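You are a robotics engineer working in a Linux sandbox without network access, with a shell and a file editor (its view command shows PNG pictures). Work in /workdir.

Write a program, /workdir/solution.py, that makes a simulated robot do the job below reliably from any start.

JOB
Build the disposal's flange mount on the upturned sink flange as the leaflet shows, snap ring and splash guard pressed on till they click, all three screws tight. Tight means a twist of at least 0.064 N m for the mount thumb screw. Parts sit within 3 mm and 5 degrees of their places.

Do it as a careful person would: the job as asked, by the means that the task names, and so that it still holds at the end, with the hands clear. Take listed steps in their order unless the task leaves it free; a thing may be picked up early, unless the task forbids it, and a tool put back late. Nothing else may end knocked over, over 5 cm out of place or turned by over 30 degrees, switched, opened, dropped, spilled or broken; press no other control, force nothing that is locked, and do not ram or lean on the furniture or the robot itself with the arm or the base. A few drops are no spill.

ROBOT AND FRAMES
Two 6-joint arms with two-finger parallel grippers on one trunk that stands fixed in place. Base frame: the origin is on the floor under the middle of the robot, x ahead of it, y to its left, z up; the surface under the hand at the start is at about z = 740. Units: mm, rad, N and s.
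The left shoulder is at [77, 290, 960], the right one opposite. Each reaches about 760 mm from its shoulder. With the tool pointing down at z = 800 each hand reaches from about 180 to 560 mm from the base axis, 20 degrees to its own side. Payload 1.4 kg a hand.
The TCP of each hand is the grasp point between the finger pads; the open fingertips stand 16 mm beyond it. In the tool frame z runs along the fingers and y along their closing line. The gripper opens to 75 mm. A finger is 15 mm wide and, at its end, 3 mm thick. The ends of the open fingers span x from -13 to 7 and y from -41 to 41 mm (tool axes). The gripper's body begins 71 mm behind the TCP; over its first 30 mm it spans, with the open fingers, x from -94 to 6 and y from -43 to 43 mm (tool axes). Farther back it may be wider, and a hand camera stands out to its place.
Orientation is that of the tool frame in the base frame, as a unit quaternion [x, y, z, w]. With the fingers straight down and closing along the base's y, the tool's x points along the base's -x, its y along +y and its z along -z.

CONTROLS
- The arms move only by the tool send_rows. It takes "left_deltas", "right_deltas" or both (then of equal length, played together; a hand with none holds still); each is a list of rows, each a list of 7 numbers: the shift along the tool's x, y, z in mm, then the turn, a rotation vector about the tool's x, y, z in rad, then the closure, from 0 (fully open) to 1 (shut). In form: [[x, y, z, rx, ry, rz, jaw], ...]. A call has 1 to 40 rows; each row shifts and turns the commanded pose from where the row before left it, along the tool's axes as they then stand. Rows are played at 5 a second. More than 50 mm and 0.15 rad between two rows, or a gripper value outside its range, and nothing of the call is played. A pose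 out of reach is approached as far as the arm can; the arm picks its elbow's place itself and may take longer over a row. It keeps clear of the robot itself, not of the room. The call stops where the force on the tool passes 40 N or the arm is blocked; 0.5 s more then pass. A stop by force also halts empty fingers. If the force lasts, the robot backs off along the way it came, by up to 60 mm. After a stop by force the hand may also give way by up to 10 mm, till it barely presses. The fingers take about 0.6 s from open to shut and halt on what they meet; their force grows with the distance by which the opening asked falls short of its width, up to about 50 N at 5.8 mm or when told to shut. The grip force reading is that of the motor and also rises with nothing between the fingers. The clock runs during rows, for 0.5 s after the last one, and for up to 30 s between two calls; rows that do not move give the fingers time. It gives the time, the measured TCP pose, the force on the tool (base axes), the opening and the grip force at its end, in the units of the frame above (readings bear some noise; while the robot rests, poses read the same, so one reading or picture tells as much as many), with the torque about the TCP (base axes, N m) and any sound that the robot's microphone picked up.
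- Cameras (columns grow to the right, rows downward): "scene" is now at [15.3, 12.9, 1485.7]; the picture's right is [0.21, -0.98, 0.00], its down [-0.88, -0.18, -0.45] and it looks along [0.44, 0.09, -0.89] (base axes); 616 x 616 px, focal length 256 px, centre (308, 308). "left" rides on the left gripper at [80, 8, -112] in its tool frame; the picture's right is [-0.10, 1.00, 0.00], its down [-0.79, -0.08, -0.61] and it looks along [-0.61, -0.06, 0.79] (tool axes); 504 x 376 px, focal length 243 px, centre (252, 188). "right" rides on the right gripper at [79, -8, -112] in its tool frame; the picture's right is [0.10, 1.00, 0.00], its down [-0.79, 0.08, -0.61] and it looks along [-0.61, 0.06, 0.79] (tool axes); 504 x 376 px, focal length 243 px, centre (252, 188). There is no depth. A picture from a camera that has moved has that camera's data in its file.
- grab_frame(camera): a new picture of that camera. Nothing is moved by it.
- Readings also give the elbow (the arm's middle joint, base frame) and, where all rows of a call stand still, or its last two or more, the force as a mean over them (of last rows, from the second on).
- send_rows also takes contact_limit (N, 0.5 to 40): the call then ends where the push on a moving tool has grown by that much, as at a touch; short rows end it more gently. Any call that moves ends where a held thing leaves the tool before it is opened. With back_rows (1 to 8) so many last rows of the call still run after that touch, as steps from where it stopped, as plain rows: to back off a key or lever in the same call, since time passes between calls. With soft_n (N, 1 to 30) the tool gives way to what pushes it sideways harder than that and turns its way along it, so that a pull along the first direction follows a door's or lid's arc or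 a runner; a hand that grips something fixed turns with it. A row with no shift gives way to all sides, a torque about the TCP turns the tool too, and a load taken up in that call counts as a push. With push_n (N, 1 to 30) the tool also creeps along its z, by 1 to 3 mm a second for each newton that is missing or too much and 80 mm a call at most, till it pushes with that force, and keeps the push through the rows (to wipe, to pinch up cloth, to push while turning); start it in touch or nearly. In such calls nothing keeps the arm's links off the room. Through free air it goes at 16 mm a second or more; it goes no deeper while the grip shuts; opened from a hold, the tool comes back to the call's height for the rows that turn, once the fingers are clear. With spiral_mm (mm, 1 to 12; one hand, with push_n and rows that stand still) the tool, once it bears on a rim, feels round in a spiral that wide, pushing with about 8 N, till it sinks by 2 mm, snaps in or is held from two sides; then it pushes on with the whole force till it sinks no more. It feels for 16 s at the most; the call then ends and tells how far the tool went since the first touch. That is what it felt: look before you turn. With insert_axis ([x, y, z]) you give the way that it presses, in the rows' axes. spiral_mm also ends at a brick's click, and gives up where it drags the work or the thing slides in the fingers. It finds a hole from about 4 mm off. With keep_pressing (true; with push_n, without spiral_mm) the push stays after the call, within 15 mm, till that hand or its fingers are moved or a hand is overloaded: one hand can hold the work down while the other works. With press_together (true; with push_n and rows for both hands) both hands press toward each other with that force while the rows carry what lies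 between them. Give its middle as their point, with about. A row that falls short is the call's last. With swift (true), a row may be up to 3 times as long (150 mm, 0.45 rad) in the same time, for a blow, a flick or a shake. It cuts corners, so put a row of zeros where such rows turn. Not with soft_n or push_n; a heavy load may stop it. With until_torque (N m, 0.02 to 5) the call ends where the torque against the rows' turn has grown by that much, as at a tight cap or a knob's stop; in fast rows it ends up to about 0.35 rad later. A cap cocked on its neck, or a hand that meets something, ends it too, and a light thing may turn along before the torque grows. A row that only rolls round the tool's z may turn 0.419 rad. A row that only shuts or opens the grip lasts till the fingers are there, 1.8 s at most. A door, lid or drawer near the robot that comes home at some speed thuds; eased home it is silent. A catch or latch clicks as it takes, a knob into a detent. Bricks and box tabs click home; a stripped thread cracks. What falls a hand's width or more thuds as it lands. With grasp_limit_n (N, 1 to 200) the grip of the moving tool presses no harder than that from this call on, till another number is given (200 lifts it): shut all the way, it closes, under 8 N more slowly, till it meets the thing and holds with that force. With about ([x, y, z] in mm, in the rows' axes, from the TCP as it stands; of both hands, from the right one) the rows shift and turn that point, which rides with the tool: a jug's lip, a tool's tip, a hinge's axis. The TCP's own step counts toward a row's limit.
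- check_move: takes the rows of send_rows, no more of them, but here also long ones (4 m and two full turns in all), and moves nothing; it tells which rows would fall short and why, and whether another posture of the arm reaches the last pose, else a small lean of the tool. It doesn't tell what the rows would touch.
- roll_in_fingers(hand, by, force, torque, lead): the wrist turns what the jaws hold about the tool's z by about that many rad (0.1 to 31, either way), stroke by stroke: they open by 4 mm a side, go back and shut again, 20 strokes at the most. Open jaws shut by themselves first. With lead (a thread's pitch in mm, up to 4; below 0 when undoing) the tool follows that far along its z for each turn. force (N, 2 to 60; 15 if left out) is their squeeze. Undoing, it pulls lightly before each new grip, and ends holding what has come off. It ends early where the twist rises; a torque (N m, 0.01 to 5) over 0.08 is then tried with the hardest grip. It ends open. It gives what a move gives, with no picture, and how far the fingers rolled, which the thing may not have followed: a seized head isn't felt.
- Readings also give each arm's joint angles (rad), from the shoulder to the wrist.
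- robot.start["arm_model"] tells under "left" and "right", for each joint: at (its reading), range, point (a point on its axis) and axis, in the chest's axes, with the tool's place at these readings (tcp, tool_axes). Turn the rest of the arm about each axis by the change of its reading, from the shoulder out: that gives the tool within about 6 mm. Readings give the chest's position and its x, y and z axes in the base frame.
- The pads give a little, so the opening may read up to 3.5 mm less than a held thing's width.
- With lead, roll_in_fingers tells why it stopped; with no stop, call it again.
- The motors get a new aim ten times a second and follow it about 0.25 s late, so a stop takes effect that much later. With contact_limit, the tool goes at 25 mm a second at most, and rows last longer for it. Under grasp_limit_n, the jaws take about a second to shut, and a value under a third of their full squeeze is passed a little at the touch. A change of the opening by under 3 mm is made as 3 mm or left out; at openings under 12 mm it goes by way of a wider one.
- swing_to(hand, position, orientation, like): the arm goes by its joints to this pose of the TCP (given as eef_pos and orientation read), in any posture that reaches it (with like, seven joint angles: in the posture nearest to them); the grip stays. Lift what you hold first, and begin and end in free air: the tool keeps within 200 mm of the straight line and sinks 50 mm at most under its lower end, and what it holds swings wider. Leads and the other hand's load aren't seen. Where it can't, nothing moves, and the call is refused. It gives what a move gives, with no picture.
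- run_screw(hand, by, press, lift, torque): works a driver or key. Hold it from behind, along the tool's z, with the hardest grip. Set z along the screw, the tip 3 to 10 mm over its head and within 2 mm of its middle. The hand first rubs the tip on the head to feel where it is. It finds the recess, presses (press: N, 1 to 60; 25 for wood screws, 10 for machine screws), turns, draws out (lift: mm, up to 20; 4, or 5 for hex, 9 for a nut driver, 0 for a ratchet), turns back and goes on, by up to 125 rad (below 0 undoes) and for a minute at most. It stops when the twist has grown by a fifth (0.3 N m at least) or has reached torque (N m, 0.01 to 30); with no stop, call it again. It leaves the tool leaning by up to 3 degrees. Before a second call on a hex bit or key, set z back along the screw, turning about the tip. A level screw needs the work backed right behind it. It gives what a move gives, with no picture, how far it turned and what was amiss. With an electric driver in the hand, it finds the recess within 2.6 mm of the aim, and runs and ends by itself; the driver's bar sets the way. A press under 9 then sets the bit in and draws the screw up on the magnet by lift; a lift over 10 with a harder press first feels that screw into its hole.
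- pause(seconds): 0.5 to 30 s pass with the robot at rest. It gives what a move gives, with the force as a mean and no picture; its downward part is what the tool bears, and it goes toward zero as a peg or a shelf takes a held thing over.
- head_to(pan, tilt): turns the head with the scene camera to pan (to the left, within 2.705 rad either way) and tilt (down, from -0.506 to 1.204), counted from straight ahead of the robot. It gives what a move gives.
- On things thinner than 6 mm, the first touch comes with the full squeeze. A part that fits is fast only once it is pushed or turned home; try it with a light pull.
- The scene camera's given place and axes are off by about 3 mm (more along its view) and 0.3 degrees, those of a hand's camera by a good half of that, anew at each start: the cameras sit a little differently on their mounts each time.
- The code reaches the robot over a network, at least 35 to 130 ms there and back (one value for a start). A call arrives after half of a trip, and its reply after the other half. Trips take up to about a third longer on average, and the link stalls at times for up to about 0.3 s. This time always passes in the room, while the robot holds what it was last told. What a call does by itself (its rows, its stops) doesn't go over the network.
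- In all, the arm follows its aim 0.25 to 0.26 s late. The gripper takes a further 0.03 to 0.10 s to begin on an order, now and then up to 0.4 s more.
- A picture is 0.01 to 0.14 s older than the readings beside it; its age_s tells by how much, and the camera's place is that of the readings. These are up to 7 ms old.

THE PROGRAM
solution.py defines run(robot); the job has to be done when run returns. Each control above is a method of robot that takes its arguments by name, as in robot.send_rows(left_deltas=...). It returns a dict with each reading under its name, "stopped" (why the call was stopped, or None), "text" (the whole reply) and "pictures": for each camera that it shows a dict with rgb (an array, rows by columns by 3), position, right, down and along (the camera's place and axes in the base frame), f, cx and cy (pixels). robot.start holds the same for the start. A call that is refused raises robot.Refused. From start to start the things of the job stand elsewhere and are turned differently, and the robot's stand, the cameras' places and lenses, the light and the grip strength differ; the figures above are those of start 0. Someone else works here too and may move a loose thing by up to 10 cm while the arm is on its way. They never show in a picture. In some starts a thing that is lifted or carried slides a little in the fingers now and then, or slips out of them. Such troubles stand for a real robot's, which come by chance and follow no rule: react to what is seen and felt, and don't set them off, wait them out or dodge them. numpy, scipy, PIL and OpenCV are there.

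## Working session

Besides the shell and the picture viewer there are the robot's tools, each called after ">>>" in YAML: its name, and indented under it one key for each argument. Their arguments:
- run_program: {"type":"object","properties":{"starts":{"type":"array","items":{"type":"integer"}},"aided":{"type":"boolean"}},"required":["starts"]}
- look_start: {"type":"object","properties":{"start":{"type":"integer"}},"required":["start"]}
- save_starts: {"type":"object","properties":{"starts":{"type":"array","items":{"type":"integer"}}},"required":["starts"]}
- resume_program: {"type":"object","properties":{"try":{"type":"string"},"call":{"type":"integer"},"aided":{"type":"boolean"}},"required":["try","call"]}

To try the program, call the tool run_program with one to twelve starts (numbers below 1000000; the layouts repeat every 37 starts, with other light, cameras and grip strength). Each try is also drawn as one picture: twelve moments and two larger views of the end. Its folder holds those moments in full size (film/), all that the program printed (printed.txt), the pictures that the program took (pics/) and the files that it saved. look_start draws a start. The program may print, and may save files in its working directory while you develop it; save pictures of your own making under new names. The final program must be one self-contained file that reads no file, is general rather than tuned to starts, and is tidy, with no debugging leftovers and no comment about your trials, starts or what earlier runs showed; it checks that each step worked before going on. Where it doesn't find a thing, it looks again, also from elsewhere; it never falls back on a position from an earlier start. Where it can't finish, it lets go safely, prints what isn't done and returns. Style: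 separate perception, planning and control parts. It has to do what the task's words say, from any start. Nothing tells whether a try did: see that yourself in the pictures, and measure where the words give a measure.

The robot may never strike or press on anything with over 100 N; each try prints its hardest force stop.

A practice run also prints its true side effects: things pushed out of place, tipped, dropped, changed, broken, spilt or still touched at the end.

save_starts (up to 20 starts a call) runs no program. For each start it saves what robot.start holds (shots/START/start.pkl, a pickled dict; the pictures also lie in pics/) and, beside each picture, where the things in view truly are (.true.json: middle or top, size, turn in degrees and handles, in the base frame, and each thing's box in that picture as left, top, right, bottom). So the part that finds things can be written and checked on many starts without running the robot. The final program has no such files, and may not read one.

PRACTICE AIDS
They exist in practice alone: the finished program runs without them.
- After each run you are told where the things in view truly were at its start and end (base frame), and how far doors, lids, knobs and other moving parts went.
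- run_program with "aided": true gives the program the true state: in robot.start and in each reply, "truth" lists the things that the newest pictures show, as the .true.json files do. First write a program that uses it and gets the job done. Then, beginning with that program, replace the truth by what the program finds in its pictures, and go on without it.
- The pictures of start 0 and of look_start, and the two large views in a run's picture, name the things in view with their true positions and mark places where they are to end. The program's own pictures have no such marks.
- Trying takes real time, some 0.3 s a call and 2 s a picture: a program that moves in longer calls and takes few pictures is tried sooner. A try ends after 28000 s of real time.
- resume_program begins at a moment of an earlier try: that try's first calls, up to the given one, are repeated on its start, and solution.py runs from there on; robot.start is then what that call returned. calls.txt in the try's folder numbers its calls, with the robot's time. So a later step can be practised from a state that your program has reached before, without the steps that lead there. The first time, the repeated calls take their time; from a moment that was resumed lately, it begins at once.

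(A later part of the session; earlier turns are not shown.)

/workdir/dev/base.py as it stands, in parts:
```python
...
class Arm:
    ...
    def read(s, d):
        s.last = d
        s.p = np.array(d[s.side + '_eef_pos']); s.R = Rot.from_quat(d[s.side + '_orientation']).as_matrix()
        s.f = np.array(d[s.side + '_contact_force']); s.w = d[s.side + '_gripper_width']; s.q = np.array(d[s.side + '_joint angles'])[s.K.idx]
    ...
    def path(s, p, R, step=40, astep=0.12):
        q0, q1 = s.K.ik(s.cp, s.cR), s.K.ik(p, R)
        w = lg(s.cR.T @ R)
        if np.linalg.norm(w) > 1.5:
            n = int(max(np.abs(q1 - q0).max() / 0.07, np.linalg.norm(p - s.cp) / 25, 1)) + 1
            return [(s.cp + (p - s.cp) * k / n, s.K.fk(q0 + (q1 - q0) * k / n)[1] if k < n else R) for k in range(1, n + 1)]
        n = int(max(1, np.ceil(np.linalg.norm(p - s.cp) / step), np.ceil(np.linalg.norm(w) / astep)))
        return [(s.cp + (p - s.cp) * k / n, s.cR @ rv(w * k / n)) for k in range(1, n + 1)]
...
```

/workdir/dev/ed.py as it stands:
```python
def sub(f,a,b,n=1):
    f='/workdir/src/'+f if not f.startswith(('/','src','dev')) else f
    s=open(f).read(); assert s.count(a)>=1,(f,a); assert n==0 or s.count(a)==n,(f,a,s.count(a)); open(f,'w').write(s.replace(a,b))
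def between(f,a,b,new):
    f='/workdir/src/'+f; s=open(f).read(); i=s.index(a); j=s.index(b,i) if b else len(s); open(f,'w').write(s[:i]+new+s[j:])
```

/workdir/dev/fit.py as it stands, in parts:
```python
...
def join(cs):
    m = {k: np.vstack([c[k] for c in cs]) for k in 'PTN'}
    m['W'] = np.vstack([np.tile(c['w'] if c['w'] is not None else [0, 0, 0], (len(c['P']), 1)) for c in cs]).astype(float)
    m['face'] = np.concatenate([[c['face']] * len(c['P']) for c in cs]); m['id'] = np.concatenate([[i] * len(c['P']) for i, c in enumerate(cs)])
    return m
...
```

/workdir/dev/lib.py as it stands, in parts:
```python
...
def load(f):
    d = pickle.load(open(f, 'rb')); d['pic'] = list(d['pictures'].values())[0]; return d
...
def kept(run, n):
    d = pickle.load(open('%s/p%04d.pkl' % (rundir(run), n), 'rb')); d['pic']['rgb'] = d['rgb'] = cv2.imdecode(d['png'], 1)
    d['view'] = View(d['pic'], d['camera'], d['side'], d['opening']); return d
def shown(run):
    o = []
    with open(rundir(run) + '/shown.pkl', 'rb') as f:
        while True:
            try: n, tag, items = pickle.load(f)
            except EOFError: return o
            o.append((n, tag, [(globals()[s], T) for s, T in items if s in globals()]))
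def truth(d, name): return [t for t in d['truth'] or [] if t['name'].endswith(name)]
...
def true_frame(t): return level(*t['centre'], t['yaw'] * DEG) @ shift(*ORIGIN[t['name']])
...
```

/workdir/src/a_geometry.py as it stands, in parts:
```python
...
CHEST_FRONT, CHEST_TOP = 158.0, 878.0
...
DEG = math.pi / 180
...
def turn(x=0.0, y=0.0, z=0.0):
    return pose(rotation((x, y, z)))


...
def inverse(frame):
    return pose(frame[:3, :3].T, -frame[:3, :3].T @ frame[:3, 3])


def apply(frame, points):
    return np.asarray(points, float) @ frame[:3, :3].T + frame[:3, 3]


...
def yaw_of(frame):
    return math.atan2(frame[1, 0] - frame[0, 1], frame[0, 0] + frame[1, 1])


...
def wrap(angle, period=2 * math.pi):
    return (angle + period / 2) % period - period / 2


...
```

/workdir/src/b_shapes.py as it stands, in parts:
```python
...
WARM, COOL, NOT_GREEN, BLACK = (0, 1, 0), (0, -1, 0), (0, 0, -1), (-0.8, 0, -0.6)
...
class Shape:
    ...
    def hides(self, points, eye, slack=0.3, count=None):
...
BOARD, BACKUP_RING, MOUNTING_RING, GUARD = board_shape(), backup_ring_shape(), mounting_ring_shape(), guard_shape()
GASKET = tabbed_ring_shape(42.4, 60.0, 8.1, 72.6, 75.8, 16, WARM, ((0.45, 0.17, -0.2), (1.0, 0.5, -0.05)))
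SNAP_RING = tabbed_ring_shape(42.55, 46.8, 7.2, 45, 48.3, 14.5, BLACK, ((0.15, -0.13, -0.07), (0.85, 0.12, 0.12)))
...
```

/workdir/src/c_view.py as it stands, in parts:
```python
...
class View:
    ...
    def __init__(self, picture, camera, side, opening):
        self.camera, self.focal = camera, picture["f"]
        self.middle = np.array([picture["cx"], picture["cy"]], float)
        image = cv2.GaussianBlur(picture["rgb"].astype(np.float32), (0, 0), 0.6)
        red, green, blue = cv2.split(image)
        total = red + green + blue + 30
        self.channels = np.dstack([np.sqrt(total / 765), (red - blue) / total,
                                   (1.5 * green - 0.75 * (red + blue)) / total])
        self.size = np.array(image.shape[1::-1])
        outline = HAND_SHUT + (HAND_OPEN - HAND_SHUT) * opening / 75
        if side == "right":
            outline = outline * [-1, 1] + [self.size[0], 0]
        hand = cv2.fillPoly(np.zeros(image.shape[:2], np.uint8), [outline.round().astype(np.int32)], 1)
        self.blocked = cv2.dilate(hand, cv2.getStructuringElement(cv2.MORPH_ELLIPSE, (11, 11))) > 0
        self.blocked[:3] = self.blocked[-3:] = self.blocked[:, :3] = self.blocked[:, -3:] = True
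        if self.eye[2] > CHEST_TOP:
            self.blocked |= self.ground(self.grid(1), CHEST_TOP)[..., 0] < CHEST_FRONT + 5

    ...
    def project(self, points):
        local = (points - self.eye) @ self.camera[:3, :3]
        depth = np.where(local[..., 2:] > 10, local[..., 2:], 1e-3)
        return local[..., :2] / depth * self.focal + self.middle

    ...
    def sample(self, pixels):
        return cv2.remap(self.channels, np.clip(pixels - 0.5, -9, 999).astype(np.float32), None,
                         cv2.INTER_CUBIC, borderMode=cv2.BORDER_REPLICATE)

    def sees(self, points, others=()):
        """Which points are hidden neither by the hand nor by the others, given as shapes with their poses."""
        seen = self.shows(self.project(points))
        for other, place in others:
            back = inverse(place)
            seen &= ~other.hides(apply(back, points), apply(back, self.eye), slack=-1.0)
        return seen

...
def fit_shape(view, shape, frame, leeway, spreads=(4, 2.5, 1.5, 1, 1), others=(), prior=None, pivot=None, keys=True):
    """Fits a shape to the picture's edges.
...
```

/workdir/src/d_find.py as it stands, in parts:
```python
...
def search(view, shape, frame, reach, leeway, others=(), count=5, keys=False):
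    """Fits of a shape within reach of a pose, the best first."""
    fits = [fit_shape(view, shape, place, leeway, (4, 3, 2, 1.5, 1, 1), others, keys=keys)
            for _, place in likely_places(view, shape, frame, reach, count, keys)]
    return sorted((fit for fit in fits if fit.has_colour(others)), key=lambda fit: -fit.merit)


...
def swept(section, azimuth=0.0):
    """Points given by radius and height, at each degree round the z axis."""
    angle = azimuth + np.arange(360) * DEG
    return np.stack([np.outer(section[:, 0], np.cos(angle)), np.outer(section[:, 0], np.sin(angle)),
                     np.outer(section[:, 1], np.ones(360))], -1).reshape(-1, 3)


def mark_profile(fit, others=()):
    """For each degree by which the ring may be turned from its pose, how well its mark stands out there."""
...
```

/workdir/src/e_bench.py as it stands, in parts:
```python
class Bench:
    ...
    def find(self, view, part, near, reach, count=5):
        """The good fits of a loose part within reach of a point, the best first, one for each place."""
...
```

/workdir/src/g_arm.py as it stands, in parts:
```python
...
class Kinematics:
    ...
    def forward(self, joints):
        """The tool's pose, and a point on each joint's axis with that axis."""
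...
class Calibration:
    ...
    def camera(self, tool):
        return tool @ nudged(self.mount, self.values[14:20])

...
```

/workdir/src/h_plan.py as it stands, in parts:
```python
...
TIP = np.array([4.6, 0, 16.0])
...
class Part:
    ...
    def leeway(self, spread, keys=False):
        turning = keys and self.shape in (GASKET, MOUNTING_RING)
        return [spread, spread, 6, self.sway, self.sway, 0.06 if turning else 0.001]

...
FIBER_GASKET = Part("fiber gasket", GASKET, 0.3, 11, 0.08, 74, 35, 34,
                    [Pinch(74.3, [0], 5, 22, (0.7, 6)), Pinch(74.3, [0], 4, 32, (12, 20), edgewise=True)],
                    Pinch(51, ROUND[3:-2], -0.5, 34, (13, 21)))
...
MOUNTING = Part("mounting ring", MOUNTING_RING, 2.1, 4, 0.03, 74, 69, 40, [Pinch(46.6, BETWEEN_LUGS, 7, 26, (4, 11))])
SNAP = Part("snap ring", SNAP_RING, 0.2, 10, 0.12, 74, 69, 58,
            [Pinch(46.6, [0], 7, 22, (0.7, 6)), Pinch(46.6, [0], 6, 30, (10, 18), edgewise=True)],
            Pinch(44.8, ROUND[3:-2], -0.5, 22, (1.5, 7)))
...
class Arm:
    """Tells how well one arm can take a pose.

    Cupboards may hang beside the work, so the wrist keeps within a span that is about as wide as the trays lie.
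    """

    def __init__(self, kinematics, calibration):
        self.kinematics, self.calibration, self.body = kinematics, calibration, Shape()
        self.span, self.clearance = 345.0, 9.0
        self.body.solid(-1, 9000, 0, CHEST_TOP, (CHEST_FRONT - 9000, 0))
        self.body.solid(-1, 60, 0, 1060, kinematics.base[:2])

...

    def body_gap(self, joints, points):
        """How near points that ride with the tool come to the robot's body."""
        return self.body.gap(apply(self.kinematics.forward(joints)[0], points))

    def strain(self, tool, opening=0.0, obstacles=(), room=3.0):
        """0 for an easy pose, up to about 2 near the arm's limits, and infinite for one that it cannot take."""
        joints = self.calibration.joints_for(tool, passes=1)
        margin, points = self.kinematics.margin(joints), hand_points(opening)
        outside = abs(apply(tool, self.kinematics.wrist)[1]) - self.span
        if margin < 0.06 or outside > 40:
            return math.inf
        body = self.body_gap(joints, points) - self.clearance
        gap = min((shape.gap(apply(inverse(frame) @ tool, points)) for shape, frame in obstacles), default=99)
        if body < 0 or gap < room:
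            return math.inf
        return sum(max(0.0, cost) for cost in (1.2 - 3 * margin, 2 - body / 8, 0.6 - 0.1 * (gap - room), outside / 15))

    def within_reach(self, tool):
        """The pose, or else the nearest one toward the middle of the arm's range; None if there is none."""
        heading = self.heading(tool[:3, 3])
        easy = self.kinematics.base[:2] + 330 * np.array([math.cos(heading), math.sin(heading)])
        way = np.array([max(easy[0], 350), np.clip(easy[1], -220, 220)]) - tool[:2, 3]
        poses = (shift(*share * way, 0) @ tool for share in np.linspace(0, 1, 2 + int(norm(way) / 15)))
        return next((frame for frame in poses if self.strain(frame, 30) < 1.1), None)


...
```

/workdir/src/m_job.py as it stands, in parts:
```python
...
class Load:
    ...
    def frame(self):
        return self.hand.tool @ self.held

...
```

```bash
cd /workdir; python3 - <<'E'
exec(open('dev/ed.py').read())
sub('c_view.py','< CHEST_FRONT + 5','< CHEST_FRONT - 4')
sub('h_plan.py','''    def body_gap(self, joints, points):
''','''    @staticmethod
    def is_blind(tool):
        """Whether the robot's chest hides the fingertips from the hand's camera."""
        tip, eye = apply(tool, [TIP, (80, 0, -112)])
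        return tip[2] < CHEST_TOP < eye[2] and np.interp(CHEST_TOP, [tip[2], eye[2]], [tip[0], eye[0]]) < CHEST_FRONT

    def body_gap(self, joints, points):
''')
between('h_plan.py','''        outside = abs(apply(tool, self.kinematics.wrist)[1]) - self.span''','''    def within_reach''','''        if margin < 0.06:
            return math.inf
        reading, (_, _, elbow, *_), _ = self.kinematics.forward(joints)
        outside = max(abs(apply(tool, self.kinematics.wrist)[1]), abs(elbow[1]) + 40) - self.span
        body = self.body.gap(apply(reading, points)) - self.clearance
        gap = min((shape.gap(apply(inverse(frame) @ tool, points)) for shape, frame in obstacles), default=99)
        if outside > 40 or body < 0 or gap < room:
            return math.inf
        costs = 1.2 - 3 * margin, 2 - body / 8, 0.6 - 0.1 * (gap - room), outside / 15, 4 * self.is_blind(tool)
        return sum(max(0.0, cost) for cost in costs)

''')
sub('h_plan.py','so the wrist keeps within a span that is about as wide as the trays lie.','so wrist and elbow keep within a span about as wide as the trays lie.')
E
cat > dev/t18.py <<'E'
"""collect the views in which the turn of a loose ring was read"""
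exec(open('/workdir/dev/lib.py').read())
import re
cases=[]
for run in sorted(sum((glob.glob('runs/%s_start*'%r) for r in ('04[2-7]',)),[])):
    run=run.split('/')[1]
    if not os.path.exists('runs/%s/shown.pkl'%run): continue
    S=shown(run); find={}
    for n,t,i in S:
        if t=='find' and i: find[n]=i[0]
    board=None
    for l in open('runs/%s/out.txt'%run):
        m=re.search(r'(\d+) +profile',l)
        if not m or int(m[1]) not in find: continue
        n=int(m[1]); shape,frame=find[n]
        name={id(GASKET):'fiber gasket',id(SNAP_RING):'snap ring',id(MOUNTING_RING):'mounting ring',id(GUARD):'splash guard'}.get(id(shape))
        if not name: continue
        d=kept(run,n); t=truth(d,name)
        if t: cases.append(dict(run=run,n=n,name=name,frame=frame,yaw=t[0]['yaw'],true=true_frame(t[0])))
pickle.dump(cases,open('dev/turn.pkl','wb')); print(len(cases))
E
python3 dev/t18.py
cat > dev/t19.py <<'E'
exec(open('/workdir/dev/lib.py').read())
cases=pickle.load(open('dev/turn.pkl','rb'))
for part in (SNAP,FIBER_GASKET,MOUNTING):
  if part.name[0] not in sys.argv[1]: continue
  for c in cases:
    if c['name']!=part.name: continue
    d=kept(c['run'],c['n']); fit=fit_shape(d['view'],part.shape,c['frame'],part.leeway(3),(1,),keys=False)
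    p=mark_profile(fit); per=360/part.shape.folds
    k=p.argmax(); err=wrap(k+yaw_of(fit.frame)/DEG-c['yaw'],per); far=np.abs(wrap(np.arange(360)+yaw_of(fit.frame)/DEG-c['yaw'],per))>15
    print(c['run'],c['n'],part.name,'sup %.2f dz %.1f'%(fit.support,fit.frame[2,3]-c['true'][2,3]),'err %.0f true %.2f false %.2f'%(err,p[~far].max(),p[far].max()),'<<<' if p[~far].max()<0.3 or p[far].max()>0.15 else '')
E
python3 dev/t19.py s
```

```text
203
044_start1 208 snap ring sup 0.93 dz 1.2 err 168 true 0.00 false 0.01 <<<
044_start1 210 snap ring sup 0.86 dz 0.9 err 0 true 0.49 false 0.03 
044_start1 243 snap ring sup 0.93 dz 1.2 err -0 true 0.34 false 0.01 
044_start2 221 snap ring sup 0.86 dz 3.2 err 2 true 0.49 false 0.03 
044_start2 254 snap ring sup 0.92 dz 2.8 err 0 true 0.22 false 0.01 <<<
044_start2 256 snap ring sup 0.84 dz 2.7 err -4 true 0.24 false 0.03 <<<
044_start3 227 snap ring sup 0.86 dz 2.9 err 157 true 0.00 false 0.00 <<<
044_start3 229 snap ring sup 0.86 dz 2.3 err 0 true 0.23 false 0.03 <<<
044_start3 231 snap ring sup 0.87 dz 1.7 err 2 true 0.40 false 0.01 
044_start3 264 snap ring sup 0.88 dz 2.2 err -0 true 0.36 false 0.00 
044_start31 228 snap ring sup 0.89 dz 3.0 err -136 true 0.00 false 0.01 <<<
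044_start31 230 snap ring sup 0.90 dz 2.0 err 0 true 0.84 false 0.01 
044_start31 261 snap ring sup 0.88 dz 3.1 err -1 true 0.33 false 0.00 
044_start31 279 snap ring sup 0.87 dz 2.9 err -1 true 0.35 false 0.00 
044_start4 177 snap ring sup 0.91 dz 1.2 err 1 true 0.38 false 0.00 
044_start6 205 snap ring sup 0.91 dz 1.9 err -55 true 0.00 false 0.04 <<<
044_start6 207 snap ring sup 0.67 dz 3.5 err -16 true 0.01 false 0.01 <<<
044_start6 209 snap ring sup 0.94 dz 0.8 err 2 true 0.50 false 0.01 
044_start6 244 snap ring sup 0.91 dz 2.4 err -87 true 0.00 false 0.05 <<<
044_start6 246 snap ring sup 0.64 dz 2.5 err -18 true 0.04 false 0.08 <<<
044_start6 248 snap ring sup 0.96 dz 0.8 err -2 true 0.33 false 0.01 
044_start6 250 snap ring sup 0.92 dz 1.6 err 3 true 0.09 false 0.03 <<<
044_start7 221 snap ring sup 0.79 dz 0.9 err 44 true 0.00 false 0.03 <<<
044_start7 223 snap ring sup 0.57 dz 3.5 err -6 true 0.43 false 0.03 
044_start7 256 snap ring sup 0.82 dz 1.2 err -0 true 0.25 false 0.03 <<<
044_start8 245 snap ring sup 0.93 dz 1.6 err -75 true 0.00 false 0.04 <<<
044_start8 247 snap ring sup 0.81 dz 1.4 err -1 true 0.16 false 0.03 <<<
044_start8 249 snap ring sup 0.93 dz 1.3 err 1 true 0.33 false 0.00 
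044_start9 198 snap ring sup 0.90 dz 2.4 err 1 true 0.37 false 0.00 
044_start9 227 snap ring sup 0.91 dz 2.4 err 1 true 0.26 false 0.00 <<<
046_start1 280 snap ring sup 0.92 dz 1.1 err -74 true 0.00 false 0.01 <<<
046_start1 283 snap ring sup 0.86 dz 0.4 err 0 true 0.59 false 0.04 
046_start1 324 snap ring sup 0.93 dz 0.6 err 1 true 0.25 false 0.02 <<<
046_start1 327 snap ring sup 0.86 dz 0.7 err 4 true 0.43 false 0.06 
046_start10 277 snap ring sup 0.88 dz 0.6 err -164 true 0.00 false 0.00 <<<
046_start10 280 snap ring sup 0.91 dz 1.0 err 2 true 0.60 false 0.01 
046_start11 236 snap ring sup 0.92 dz 1.4 err 131 true 0.00 false 0.00 <<<
046_start11 239 snap ring sup 0.87 dz 1.2 err 140 true 0.00 false 0.00 <<<
046_start11 242 snap ring sup 0.92 dz 0.9 err -1 true 0.49 false 0.01 
046_start12 304 snap ring sup 0.93 dz 0.8 err -0 true 0.39 false 0.00 
046_start13 261 snap ring sup 0.85 dz 0.0 err -124 true 0.00 false 0.00 <<<
046_start13 264 snap ring sup 0.86 dz 1.2 err -2 true 0.43 false 0.02 
046_start14 283 snap ring sup 0.90 dz 1.7 err -145 true 0.00 false 0.01 <<<
046_start14 286 snap ring sup 0.64 dz 3.8 err 2 true 0.84 false 0.02 
046_start14 327 snap ring sup 0.90 dz 1.5 err -0 true 0.72 false 0.01 
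046_start15 217 snap ring sup 0.96 dz 3.0 err 2 true 0.13 false 0.01 <<<
046_start15 220 snap ring sup 0.94 dz 3.0 err 1 true 0.20 false 0.05 <<<
046_start16 243 snap ring sup 0.87 dz 3.4 err 3 true 0.29 false 0.04 <<<
046_start16 256 snap ring sup 0.84 dz 3.4 err 4 true 0.28 false 0.01 <<<
046_start16 269 snap ring sup 0.81 dz 2.6 err 3 true 0.28 false 0.05 <<<
046_start16 282 snap ring sup 0.81 dz 3.1 err 3 true 0.27 false 0.04 <<<
046_start18 279 snap ring sup 0.76 dz 0.1 err 1 true 0.27 false 0.00 <<<
046_start20 254 snap ring sup 0.91 dz 2.0 err -2 true 0.36 false 0.01 
046_start31 273 snap ring sup 0.88 dz 3.0 err -135 true 0.00 false 0.01 <<<
046_start31 276 snap ring sup 0.90 dz 2.2 err 0 true 0.85 false 0.02 
046_start31 317 snap ring sup 0.88 dz 2.8 err 1 true 0.44 false 0.01 
046_start5 300 snap ring sup 0.90 dz 2.2 err -99 true 0.00 false 0.02 <<<
046_start5 303 snap ring sup 0.91 dz 2.1 err 0 true 0.77 false 0.02 
047_start16 250 snap ring sup 0.86 dz 3.3 err 3 true 0.29 false 0.02 <<<
047_start17 320 snap ring sup 0.91 dz 3.2 err 36 true 0.00 false 0.01 <<<
047_start17 326 snap ring sup 0.92 dz 1.6 err -41 true 0.00 false 0.01 <<<
047_start17 329 snap ring sup 0.92 dz 3.5 err -64 true 0.00 false 0.06 <<<
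047_start17 332 snap ring sup 0.93 dz 3.0 err -1 true 0.29 false 0.02 <<<
047_start19 250 snap ring sup 0.91 dz 2.4 err 131 true 0.00 false 0.01 <<<
047_start19 253 snap ring sup 0.90 dz 2.2 err -2 true 0.11 false 0.02 <<<
047_start19 256 snap ring sup 0.97 dz 1.7 err 1 true 0.34 false 0.01 
047_start21 210 snap ring sup 0.73 dz 2.5 err -112 true 0.00 false 0.04 <<<
047_start21 213 snap ring sup 0.56 dz 0.7 err -1 true 0.37 false 0.14 
047_start22 328 snap ring sup 0.92 dz 1.8 err -1 true 0.26 false 0.01 <<<
047_start23 221 snap ring sup 0.94 dz 1.3 err 0 true 0.29 false 0.03 <<<
047_start24 230 snap ring sup 0.95 dz 1.3 err 2 true 0.21 false 0.00 <<<
047_start24 233 snap ring sup 0.89 dz 1.7 err 57 true 0.00 false 0.02 <<<
047_start24 236 snap ring sup 0.91 dz 1.1 err 1 true 0.29 false 0.01 <<<
047_start25 242 snap ring sup 0.89 dz 2.3 err 1 true 0.37 false 0.01 
047_start25 274 snap ring sup 0.88 dz 2.2 err 1 true 0.45 false 0.00 
047_start26 225 snap ring sup 0.91 dz 1.8 err 1 true 0.57 false 0.03 
047_start27 237 snap ring sup 0.90 dz 1.9 err -0 true 0.34 false 0.01 
047_start28 315 snap ring sup 0.85 dz 0.8 err 111 true 0.00 false 0.03 <<<
047_start28 318 snap ring sup 0.75 dz 1.7 err -133 true 0.00 false 0.10 <<<
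047_start28 321 snap ring sup 0.83 dz 0.7 err 43 true 0.00 false 0.04 <<<
047_start28 324 snap ring sup 0.86 dz 1.4 err -128 true 0.00 false 0.12 <<<
047_start28 327 snap ring sup 0.77 dz 1.2 err -2 true 0.28 false 0.03 <<<
047_start29 226 snap ring sup 0.76 dz -1.4 err 154 true 0.00 false 0.01 <<<
047_start29 229 snap ring sup 0.65 dz -4.0 err -83 true 0.00 false 0.26 <<<
047_start29 249 snap ring sup 0.96 dz 2.4 err 148 true 0.00 false 0.02 <<<
047_start29 252 snap ring sup 0.63 dz -3.8 err -83 true 0.00 false 0.21 <<<
047_start29 258 snap ring sup 0.86 dz 3.0 err 1 true 0.18 false 0.04 <<<
047_start29 271 snap ring sup 0.76 dz -1.5 err 155 true 0.00 false 0.01 <<<
047_start29 274 snap ring sup 0.64 dz -3.9 err -83 true 0.00 false 0.25 <<<
047_start29 293 snap ring sup 0.95 dz 2.3 err -139 true 0.00 false 0.02 <<<
047_start29 296 snap ring sup 0.63 dz -3.6 err -83 true 0.00 false 0.21 <<<
047_start29 302 snap ring sup 0.87 dz 3.2 err 1 true 0.20 false 0.06 <<<
```

```bash
cd /workdir; cat > dev/t20.py <<'E'
exec(open('/workdir/dev/lib.py').read())
cases=pickle.load(open('dev/turn.pkl','rb'))
def mark2(fit, look, scale, others=(), own=True):
    view, shape, frame = fit.view, fit.shape, fit.frame
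    section, azimuth, half = shape.mark
    local = swept(section, azimuth)
    eye, points = apply(inverse(frame), view.eye), apply(frame, local)
    behind = eye + (local - eye) * (eye[2] + 1) / (eye[2] - local[:, 2:])
    free = (view.sees(points, others) & ~(own & shape.hides(behind, eye, slack=-0.8, count=1))).reshape(-1, 360)
    value = view.sample(view.project(points).reshape(-1, 360, 2)) @ look
    half = round(half / DEG)
    def window(first, last):
        total, count = (sum(np.roll(rows, -k, 1) for k in range(first, last + 1)) for rows in (value * free, free))
        return total / np.maximum(count, 1), count > (last - first + 1) / 2
    (inside, a), (before, b), (after, c) = window(1 - half, half - 1), window(-2 * half - 2, -half - 2), window(half + 2, 2 * half + 2)
    ok = a & b & c
    vote = np.tanh((inside - np.maximum(before, after)) / scale) * ok
    profile = vote.sum(0) / np.sqrt(np.maximum(ok.sum(0),1) * len(section))
    return np.tile(profile.reshape(shape.folds, -1).sum(0), shape.folds)
for part in (SNAP,FIBER_GASKET,MOUNTING):
  if part.name[0] not in sys.argv[1]: continue
  R=[]
  for c in cases:
    if c['name']!=part.name: continue
    d=kept(c['run'],c['n']); fit=fit_shape(d['view'],part.shape,c['frame'],part.leeway(3),(1,),keys=False)
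    row=[]; per=360/part.shape.folds
    for p in (mark_profile(fit),mark2(fit,BLACK if part is SNAP else WARM,0.12),mark2(fit,BLACK if part is SNAP else WARM,0.2)):
        k=p.argmax(); err=wrap(k+yaw_of(fit.frame)/DEG-c['yaw'],per); far=np.abs(wrap(np.arange(360)+yaw_of(fit.frame)/DEG-c['yaw'],per))>18
        row+=[err,p[~far].max(),p[far].max()]
    e=apply(inverse(fit.frame),d['view'].eye); side=wrap(c['yaw']-yaw_of(fit.frame)/DEG-math.atan2(e[1],e[0])/DEG,360)
    R.append(row); print(c['run'],c['n'],'side %4.0f'%side,'sup %.2f'%fit.support,' | '.join('%4.0f %.2f %.2f'%tuple(row[i:i+3]) for i in range(0,len(row),3)))
  R=np.array(R)
  for i in range(0,R.shape[1],3): print(part.name,'true pct',np.percentile(R[:,i+1],[10,25,50,75]),'false',np.percentile(R[:,i+2],[50,90,100]))
E
python3 dev/t20.py s
```

```text
044_start1 208 side  -61 sup 0.93  168 0.00 0.01 |  -73 0.00 0.69 |  -73 0.00 0.50
044_start1 210 side -132 sup 0.86    0 0.49 0.03 |    1 0.88 0.31 |    0 0.82 0.19
044_start1 243 side  164 sup 0.93   -0 0.34 0.01 |   -0 0.93 0.70 |   -0 0.84 0.51
044_start2 221 side  -99 sup 0.86    2 0.49 0.03 |  -66 0.61 0.69 |    3 0.51 0.48
044_start2 254 side -171 sup 0.92    0 0.22 0.01 |    0 0.91 0.37 |    0 0.79 0.23
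044_start2 256 side  118 sup 0.84   -4 0.24 0.03 |   -2 0.81 0.34 |   -2 0.66 0.21
044_start3 227 side   67 sup 0.86  157 0.00 0.00 |  167 0.00 0.06 |  167 0.00 0.04
044_start3 229 side   -2 sup 0.86    0 0.23 0.03 |    0 0.22 0.22 |    0 0.15 0.14
044_start3 231 side  137 sup 0.87    2 0.40 0.01 |   -1 0.83 0.11 |   -1 0.68 0.07
044_start3 264 side  173 sup 0.88   -0 0.36 0.00 |   -0 0.91 0.06 |   -0 0.80 0.04
044_start31 228 side  -65 sup 0.89 -136 0.00 0.01 | -145 0.00 0.56 | -145 0.00 0.37
044_start31 230 side -126 sup 0.90    0 0.84 0.01 |    0 0.93 0.02 |    0 0.83 0.01
044_start31 261 side  175 sup 0.88   -1 0.33 0.00 |    0 0.88 0.14 |    0 0.74 0.09
044_start31 279 side  175 sup 0.87   -1 0.35 0.00 |    0 0.88 0.18 |    0 0.74 0.11
044_start4 177 side -140 sup 0.91    1 0.38 0.00 |    1 0.94 0.64 |    1 0.90 0.43
044_start6 205 side   47 sup 0.91  -55 0.00 0.04 |   85 0.00 0.47 |   85 0.00 0.30
044_start6 207 side  -11 sup 0.67  -16 0.01 0.00 |   -2 0.52 0.03 |   -2 0.43 0.02
044_start6 209 side  126 sup 0.94    2 0.50 0.01 |    2 0.75 0.26 |   -0 0.57 0.16
044_start6 244 side   79 sup 0.91  -87 0.00 0.05 |   53 0.00 0.50 |   53 0.00 0.32
044_start6 246 side   21 sup 0.64  -18 0.08 0.07 |   -3 0.36 0.01 |   -3 0.26 0.01
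044_start6 248 side  158 sup 0.96   -2 0.33 0.01 |   -0 0.74 0.47 |   -0 0.56 0.30
044_start6 250 side   51 sup 0.92    3 0.09 0.03 |   42 0.00 0.16 |   42 0.00 0.10
044_start7 221 side  -34 sup 0.79   44 0.00 0.03 |   48 0.00 0.18 |   48 0.00 0.11
044_start7 223 side -101 sup 0.57   -6 0.43 0.03 |   -6 0.69 0.02 |   -6 0.52 0.02
044_start7 256 side   -8 sup 0.82   -0 0.25 0.03 |   -0 0.32 0.16 |   -0 0.22 0.10
044_start8 245 side   75 sup 0.93  -75 0.00 0.04 |  120 0.00 0.40 |  120 0.00 0.26
044_start8 247 side    6 sup 0.81   -1 0.16 0.03 |  163 0.19 0.37 |  163 0.13 0.23
044_start8 249 side  148 sup 0.93    1 0.33 0.00 |   -0 0.89 0.00 |   -0 0.75 0.00
044_start9 198 side -127 sup 0.90    1 0.37 0.00 |    1 0.89 0.61 |    1 0.83 0.42
044_start9 227 side  174 sup 0.91    1 0.26 0.00 |    0 0.90 0.55 |    0 0.79 0.37
046_start1 280 side  -61 sup 0.92  -74 0.00 0.01 |  -73 0.00 0.68 |  -73 0.00 0.48
046_start1 283 side -131 sup 0.86    0 0.59 0.04 |    0 0.89 0.36 |    0 0.84 0.23
046_start1 324 side  164 sup 0.93    1 0.25 0.02 |    0 0.92 0.71 |    0 0.82 0.52
046_start1 327 side   93 sup 0.86    4 0.43 0.06 |   40 0.00 0.30 |   49 0.00 0.19
046_start10 277 side  -39 sup 0.88 -164 0.00 0.00 | -169 0.00 0.56 | -169 0.00 0.37
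046_start10 280 side -105 sup 0.91    2 0.60 0.01 |    0 0.74 0.15 |    2 0.63 0.09
046_start11 236 side   44 sup 0.92  131 0.00 0.00 |  128 0.00 0.47 |  128 0.00 0.30
046_start11 239 side  -25 sup 0.87  140 0.00 0.00 |  -78 0.00 0.47 |  -78 0.00 0.31
046_start11 242 side  114 sup 0.92   -1 0.49 0.01 |   -2 0.78 0.14 |   -2 0.63 0.09
046_start12 304 side  149 sup 0.93   -0 0.39 0.00 |   -0 0.90 0.00 |   -0 0.77 0.00
046_start13 261 side  -45 sup 0.85 -124 0.00 0.00 | -127 0.00 0.61 | -127 0.00 0.41
046_start13 264 side -114 sup 0.86   -2 0.43 0.02 |    2 0.81 0.62 |    2 0.72 0.43
046_start14 283 side  -74 sup 0.90 -145 0.00 0.01 | -153 0.00 0.39 | -153 0.00 0.24
046_start14 286 side -134 sup 0.64    2 0.84 0.02 |    2 0.92 0.08 |    2 0.83 0.05
046_start14 327 side  167 sup 0.90   -0 0.72 0.01 |   -0 0.93 0.46 |   -0 0.86 0.30
046_start15 217 side -124 sup 0.96    2 0.13 0.01 |    1 0.88 0.18 |    1 0.80 0.12
046_start15 220 side  172 sup 0.94    1 0.20 0.05 |   -0 0.93 0.35 |   -0 0.85 0.22
046_start16 243 side  118 sup 0.87    3 0.29 0.04 |    1 0.82 0.34 |    1 0.68 0.22
046_start16 256 side  117 sup 0.84    4 0.28 0.01 |    1 0.82 0.39 |    1 0.69 0.25
046_start16 269 side  111 sup 0.81    3 0.28 0.05 |   -1 0.74 0.41 |   -1 0.61 0.27
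046_start16 282 side  112 sup 0.81    3 0.27 0.04 |   -1 0.74 0.40 |   -1 0.60 0.27
046_start18 279 side  155 sup 0.76    1 0.27 0.00 |   -1 0.93 0.00 |   -1 0.84 0.00
046_start20 254 side -131 sup 0.91   -2 0.36 0.01 |   -3 0.78 0.13 |   -3 0.60 0.08
046_start31 273 side  -64 sup 0.88 -135 0.00 0.01 | -144 0.00 0.53 | -143 0.00 0.34
046_start31 276 side -125 sup 0.90    0 0.85 0.02 |    0 0.93 0.03 |    0 0.84 0.02
046_start31 317 side -155 sup 0.88    1 0.44 0.01 |    1 0.93 0.56 |    1 0.85 0.37
046_start5 300 side  -44 sup 0.90  -99 0.00 0.02 |  -98 0.00 0.66 |  -98 0.00 0.45
046_start5 303 side -115 sup 0.91    0 0.77 0.02 |   -2 0.83 0.35 |    1 0.75 0.22
047_start16 250 side  118 sup 0.86    3 0.29 0.02 |    1 0.83 0.40 |    1 0.70 0.26
047_start17 320 side  -30 sup 0.91   36 0.00 0.01 | -151 0.00 0.52 | -151 0.00 0.33
047_start17 326 side   41 sup 0.92  -41 0.00 0.01 |  113 0.00 0.53 |  113 0.00 0.34
047_start17 329 side  -63 sup 0.92  -64 0.00 0.06 | -160 0.00 0.63 | -160 0.00 0.42
047_start17 332 side    5 sup 0.93   -1 0.29 0.02 |  107 0.47 0.66 |  107 0.36 0.47
047_start19 250 side   82 sup 0.91  131 0.00 0.01 |  132 0.00 0.72 |  132 0.00 0.51
047_start19 253 side   12 sup 0.90   -2 0.11 0.02 |  172 0.06 0.33 |  172 0.04 0.20
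047_start19 256 side  153 sup 0.97    1 0.34 0.01 |   -0 0.92 0.23 |   -0 0.81 0.14
047_start21 210 side  -19 sup 0.73 -112 0.00 0.04 | -111 0.00 0.67 | -111 0.00 0.47
047_start21 213 side  -97 sup 0.56   -1 0.37 0.14 | -127 0.06 0.38 | -127 0.04 0.24
047_start22 328 side -175 sup 0.92   -1 0.26 0.01 |    0 0.84 0.40 |    0 0.70 0.25
047_start23 221 side -175 sup 0.94    0 0.29 0.03 |    0 0.91 0.32 |    0 0.80 0.20
047_start24 230 side  133 sup 0.95    2 0.21 0.00 |   -1 0.87 0.62 |   -1 0.79 0.41
047_start24 233 side   63 sup 0.89   57 0.00 0.02 |   54 0.00 0.65 |   54 0.00 0.46
047_start24 236 side -158 sup 0.91    1 0.29 0.01 |   -0 0.94 0.31 |   -0 0.86 0.19
047_start25 242 side  150 sup 0.89    1 0.37 0.01 |   -0 0.92 0.36 |   -0 0.82 0.24
047_start25 274 side  152 sup 0.88    1 0.45 0.00 |    0 0.92 0.10 |    0 0.83 0.06
047_start26 225 side  107 sup 0.91    1 0.57 0.03 |   -2 0.61 0.56 |   -2 0.43 0.37
047_start27 237 side  173 sup 0.90   -0 0.34 0.01 |   -0 0.91 0.56 |   -0 0.80 0.37
047_start28 315 side  -17 sup 0.85  111 0.00 0.03 | -142 0.00 0.32 | -142 0.00 0.21
047_start28 318 side  -87 sup 0.75 -133 0.00 0.10 | -150 0.00 0.48 | -150 0.00 0.33
047_start28 321 side   56 sup 0.83   43 0.00 0.04 |  111 0.00 0.65 |  112 0.00 0.44
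047_start28 324 side  -50 sup 0.86 -128 0.00 0.12 | -154 0.00 0.24 | -154 0.00 0.16
047_start28 327 side   19 sup 0.77   -2 0.28 0.03 |  103 0.37 0.63 |  103 0.28 0.44
047_start29 226 side   53 sup 0.76  154 0.00 0.01 |  156 0.00 0.53 |  156 0.00 0.35
047_start29 229 side  -22 sup 0.65  -83 0.00 0.26 |  -83 0.00 0.68 |  -83 0.00 0.56
047_start29 249 side   44 sup 0.96  148 0.00 0.02 |  152 0.00 0.56 |  152 0.00 0.37
047_start29 252 side  -21 sup 0.63  -83 0.00 0.21 |  -84 0.00 0.60 |  -84 0.00 0.50
047_start29 258 side   11 sup 0.86    1 0.18 0.04 |  151 0.50 0.56 |   -1 0.41 0.37
047_start29 271 side   53 sup 0.76  155 0.00 0.01 |  156 0.00 0.49 |  156 0.00 0.31
047_start29 274 side  -22 sup 0.64  -83 0.00 0.25 |  -83 0.00 0.69 |  -83 0.00 0.56
047_start29 293 side   43 sup 0.95 -139 0.00 0.02 |  150 0.00 0.56 |  150 0.00 0.37
047_start29 296 side  -21 sup 0.63  -83 0.00 0.21 |  -84 0.00 0.59 |  -84 0.00 0.49
047_start29 302 side   11 sup 0.87    1 0.20 0.06 |  151 0.51 0.58 |   -1 0.43 0.38
snap ring true pct [0.   0.   0.24 0.36] false [0.02 0.06 0.26]
snap ring true pct [0.   0.   0.56 0.88] false [0.4  0.66 0.72]
snap ring true pct [0.   0.   0.43 0.79] false [0.26 0.48 0.56]
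```

```bash
cd /workdir; python3 - <<'E'
s=open('dev/t20.py').read()
s=s.replace("def mark2(fit, look, scale, others=(), own=True):","def mark2(fit, look, scale, slack, gate, others=(), own=True):").replace("slack=-0.8","slack=-slack")
s=s.replace("vote = np.tanh((inside - np.maximum(before, after)) / scale) * ok","""skin = apply(frame, shape.skin[0]); skin = skin[view.sees(skin, others)]
    own = np.median(view.sample(view.project(skin)[None])[0] @ look)
    vote = np.tanh((inside - np.maximum(before, after)) / scale) * ok * np.exp(-0.5 * (np.maximum(0, own - inside) / gate) ** 2)""")
s=s.replace("(mark_profile(fit),mark2(fit,BLACK if part is SNAP else WARM,0.12),mark2(fit,BLACK if part is SNAP else WARM,0.2))","[mark_profile(fit)]+[mark2(fit,{SNAP:BLACK,MOUNTING:WARM,FIBER_GASKET:(0,.6,-.8)}[part],*a) for a in eval(sys.argv[2])]")
s=s.replace("R.append(row); print(","R.append(row); len(sys.argv)>3 and print(")
s=s.replace("'false',np.percentile(R[:,i+2],[50,90,100]))","'false',np.percentile(R[:,i+2],[50,90,97,100]),'n>.3',(R[:,i+1]>.3).sum(),'n>.4',(R[:,i+1]>.4).sum(),'err',np.percentile(np.abs(R[R[:,i+1]>.3,i]),[50,90,100]))")
open('dev/t20.py','w').write(s)
E
python3 dev/t20.py sfm "[(.12,.8,.1),(.12,1.5,.1),(.12,2.5,.1),(.12,2,.06),(.08,2,.08)]"
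```

```text
snap ring true pct [0.   0.   0.24 0.36] false [0.02 0.06 0.21 0.26] n>.3 32 n>.4 18 err [1. 2. 6.]
snap ring true pct [0.   0.   0.55 0.85] false [0.18 0.38 0.5  0.62] n>.3 53 n>.4 50 err [1. 2. 6.]
snap ring true pct [0.   0.   0.37 0.75] false [0.18 0.38 0.53 0.56] n>.3 47 n>.4 44 err [1. 2. 5.]
snap ring true pct [0.   0.   0.   0.61] false [0.12 0.25 0.35 0.4 ] n>.3 40 n>.4 36 err [0.  1.1 3. ]
snap ring true pct [0.   0.   0.12 0.62] false [0.04 0.26 0.37 0.45] n>.3 43 n>.4 41 err [ 1.  2. 60.]
snap ring true pct [0.   0.   0.19 0.68] false [0.13 0.37 0.48 0.55] n>.3 43 n>.4 43 err [ 1.   2.8 59. ]
fiber gasket true pct [0.39 0.65 0.71 0.82] false [0.   0.04 0.07 0.07] n>.3 37 n>.4 35 err [1. 1. 2.]
fiber gasket true pct [0.42 0.86 0.94 0.97] false [0.06 0.1  0.11 0.14] n>.3 37 n>.4 37 err [1. 2. 3.]
fiber gasket true pct [0.42 0.84 0.92 0.94] false [0.05 0.09 0.11 0.14] n>.3 37 n>.4 37 err [1. 2. 3.]
fiber gasket true pct [0.3  0.81 0.88 0.91] false [0.05 0.06 0.1  0.11] n>.3 36 n>.4 35 err [1. 2. 3.]
fiber gasket true pct [0.41 0.82 0.9  0.91] false [0.   0.02 0.04 0.05] n>.3 36 n>.4 36 err [1. 2. 3.]
fiber gasket true pct [0.41 0.88 0.93 0.95] false [0.02 0.04 0.09 0.1 ] n>.3 36 n>.4 36 err [1. 2. 3.]
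mounting ring true pct [0.96 1.02 1.07 1.14] false [0.   0.01 0.01 0.02] n>.3 37 n>.4 37 err [0. 1. 2.]
mounting ring true pct [1.17 1.23 1.36 1.47] false [-0.   -0.    0.    0.01] n>.3 37 n>.4 37 err [0. 1. 1.]
mounting ring true pct [1.04 1.09 1.19 1.31] false [-0.    0.    0.    0.01] n>.3 37 n>.4 37 err [1. 1. 2.]
mounting ring true pct [0.82 0.87 0.99 1.09] false [-0.  0.  0.  0.] n>.3 37 n>.4 37 err [1. 1. 2.]
mounting ring true pct [0.84 0.91 1.02 1.21] false [-0.  0.  0.  0.] n>.3 37 n>.4 37 err [1. 1. 2.]
mounting ring true pct [1.06 1.12 1.24 1.43] false [-0.  0.  0.  0.] n>.3 37 n>.4 37 err [1.  1.4 3. ]
```

```bash
cd /workdir; python3 dev/t20.py s "[(.12,.8,.06),(.12,1.5,.05),(.15,1.2,.04)]" v | awk '{f=0; n=split($0,a,"|"); for(i=2;i<=n;i++){split(a[i],b," "); if(b[3]>0.25)f=1} if(f||/snap/)print}'; python3 dev/vm.py 4 c 047_start29 229 258 047_start17 329 332 047_start28 321 327 047_start21 210 213
```

```text
046_start11 239 side  -25 sup 0.87  140 0.00 0.00 |  -78 0.00 0.27 |  -76 0.00 0.11 |  -75 0.00 0.09
046_start13 264 side -114 sup 0.86   -2 0.43 0.02 |    2 0.81 0.35 |    2 0.68 0.19 |    2 0.72 0.13
046_start16 243 side  118 sup 0.87    3 0.29 0.04 |    1 0.82 0.30 |    2 0.67 0.31 |    1 0.65 0.25
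046_start16 256 side  117 sup 0.84    4 0.28 0.01 |    1 0.82 0.35 |    1 0.63 0.35 |    1 0.66 0.28
046_start16 269 side  111 sup 0.81    3 0.28 0.05 |   -1 0.73 0.34 |   -2 0.50 0.38 |   -1 0.52 0.29
046_start16 282 side  112 sup 0.81    3 0.27 0.04 |   -1 0.73 0.33 |    1 0.50 0.35 |   -0 0.56 0.27
047_start16 250 side  118 sup 0.86    3 0.29 0.02 |    1 0.83 0.37 |    1 0.71 0.37 |    2 0.69 0.31
047_start28 318 side  -87 sup 0.75 -133 0.00 0.10 | -150 0.00 0.48 | -152 0.00 0.52 | -151 0.00 0.44
047_start29 229 side  -22 sup 0.65  -83 0.00 0.26 |  -83 0.00 0.58 |  -85 0.00 0.55 |  -84 0.00 0.57
047_start29 252 side  -21 sup 0.63  -83 0.00 0.21 |  -84 0.00 0.45 |  -84 0.00 0.53 |  -84 0.00 0.48
047_start29 274 side  -22 sup 0.64  -83 0.00 0.25 |  -83 0.00 0.56 |  -85 0.00 0.56 |  -83 0.00 0.57
047_start29 296 side  -21 sup 0.63  -83 0.00 0.21 |  -81 0.00 0.45 |  -84 0.00 0.53 |  -84 0.00 0.48
snap ring true pct [0.   0.   0.24 0.36] false [0.02 0.06 0.21 0.26] n>.3 32 n>.4 18 err [1. 2. 6.]
snap ring true pct [0.   0.   0.52 0.82] false [0.06 0.33 0.46 0.58] n>.3 53 n>.4 50 err [1. 2. 6.]
snap ring true pct [0.   0.   0.31 0.68] false [0.02 0.3  0.53 0.56] n>.3 46 n>.4 44 err [1. 2. 4.]
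snap ring true pct [0.   0.   0.37 0.68] false [0.   0.24 0.48 0.57] n>.3 49 n>.4 45 err [1. 2. 4.]
```

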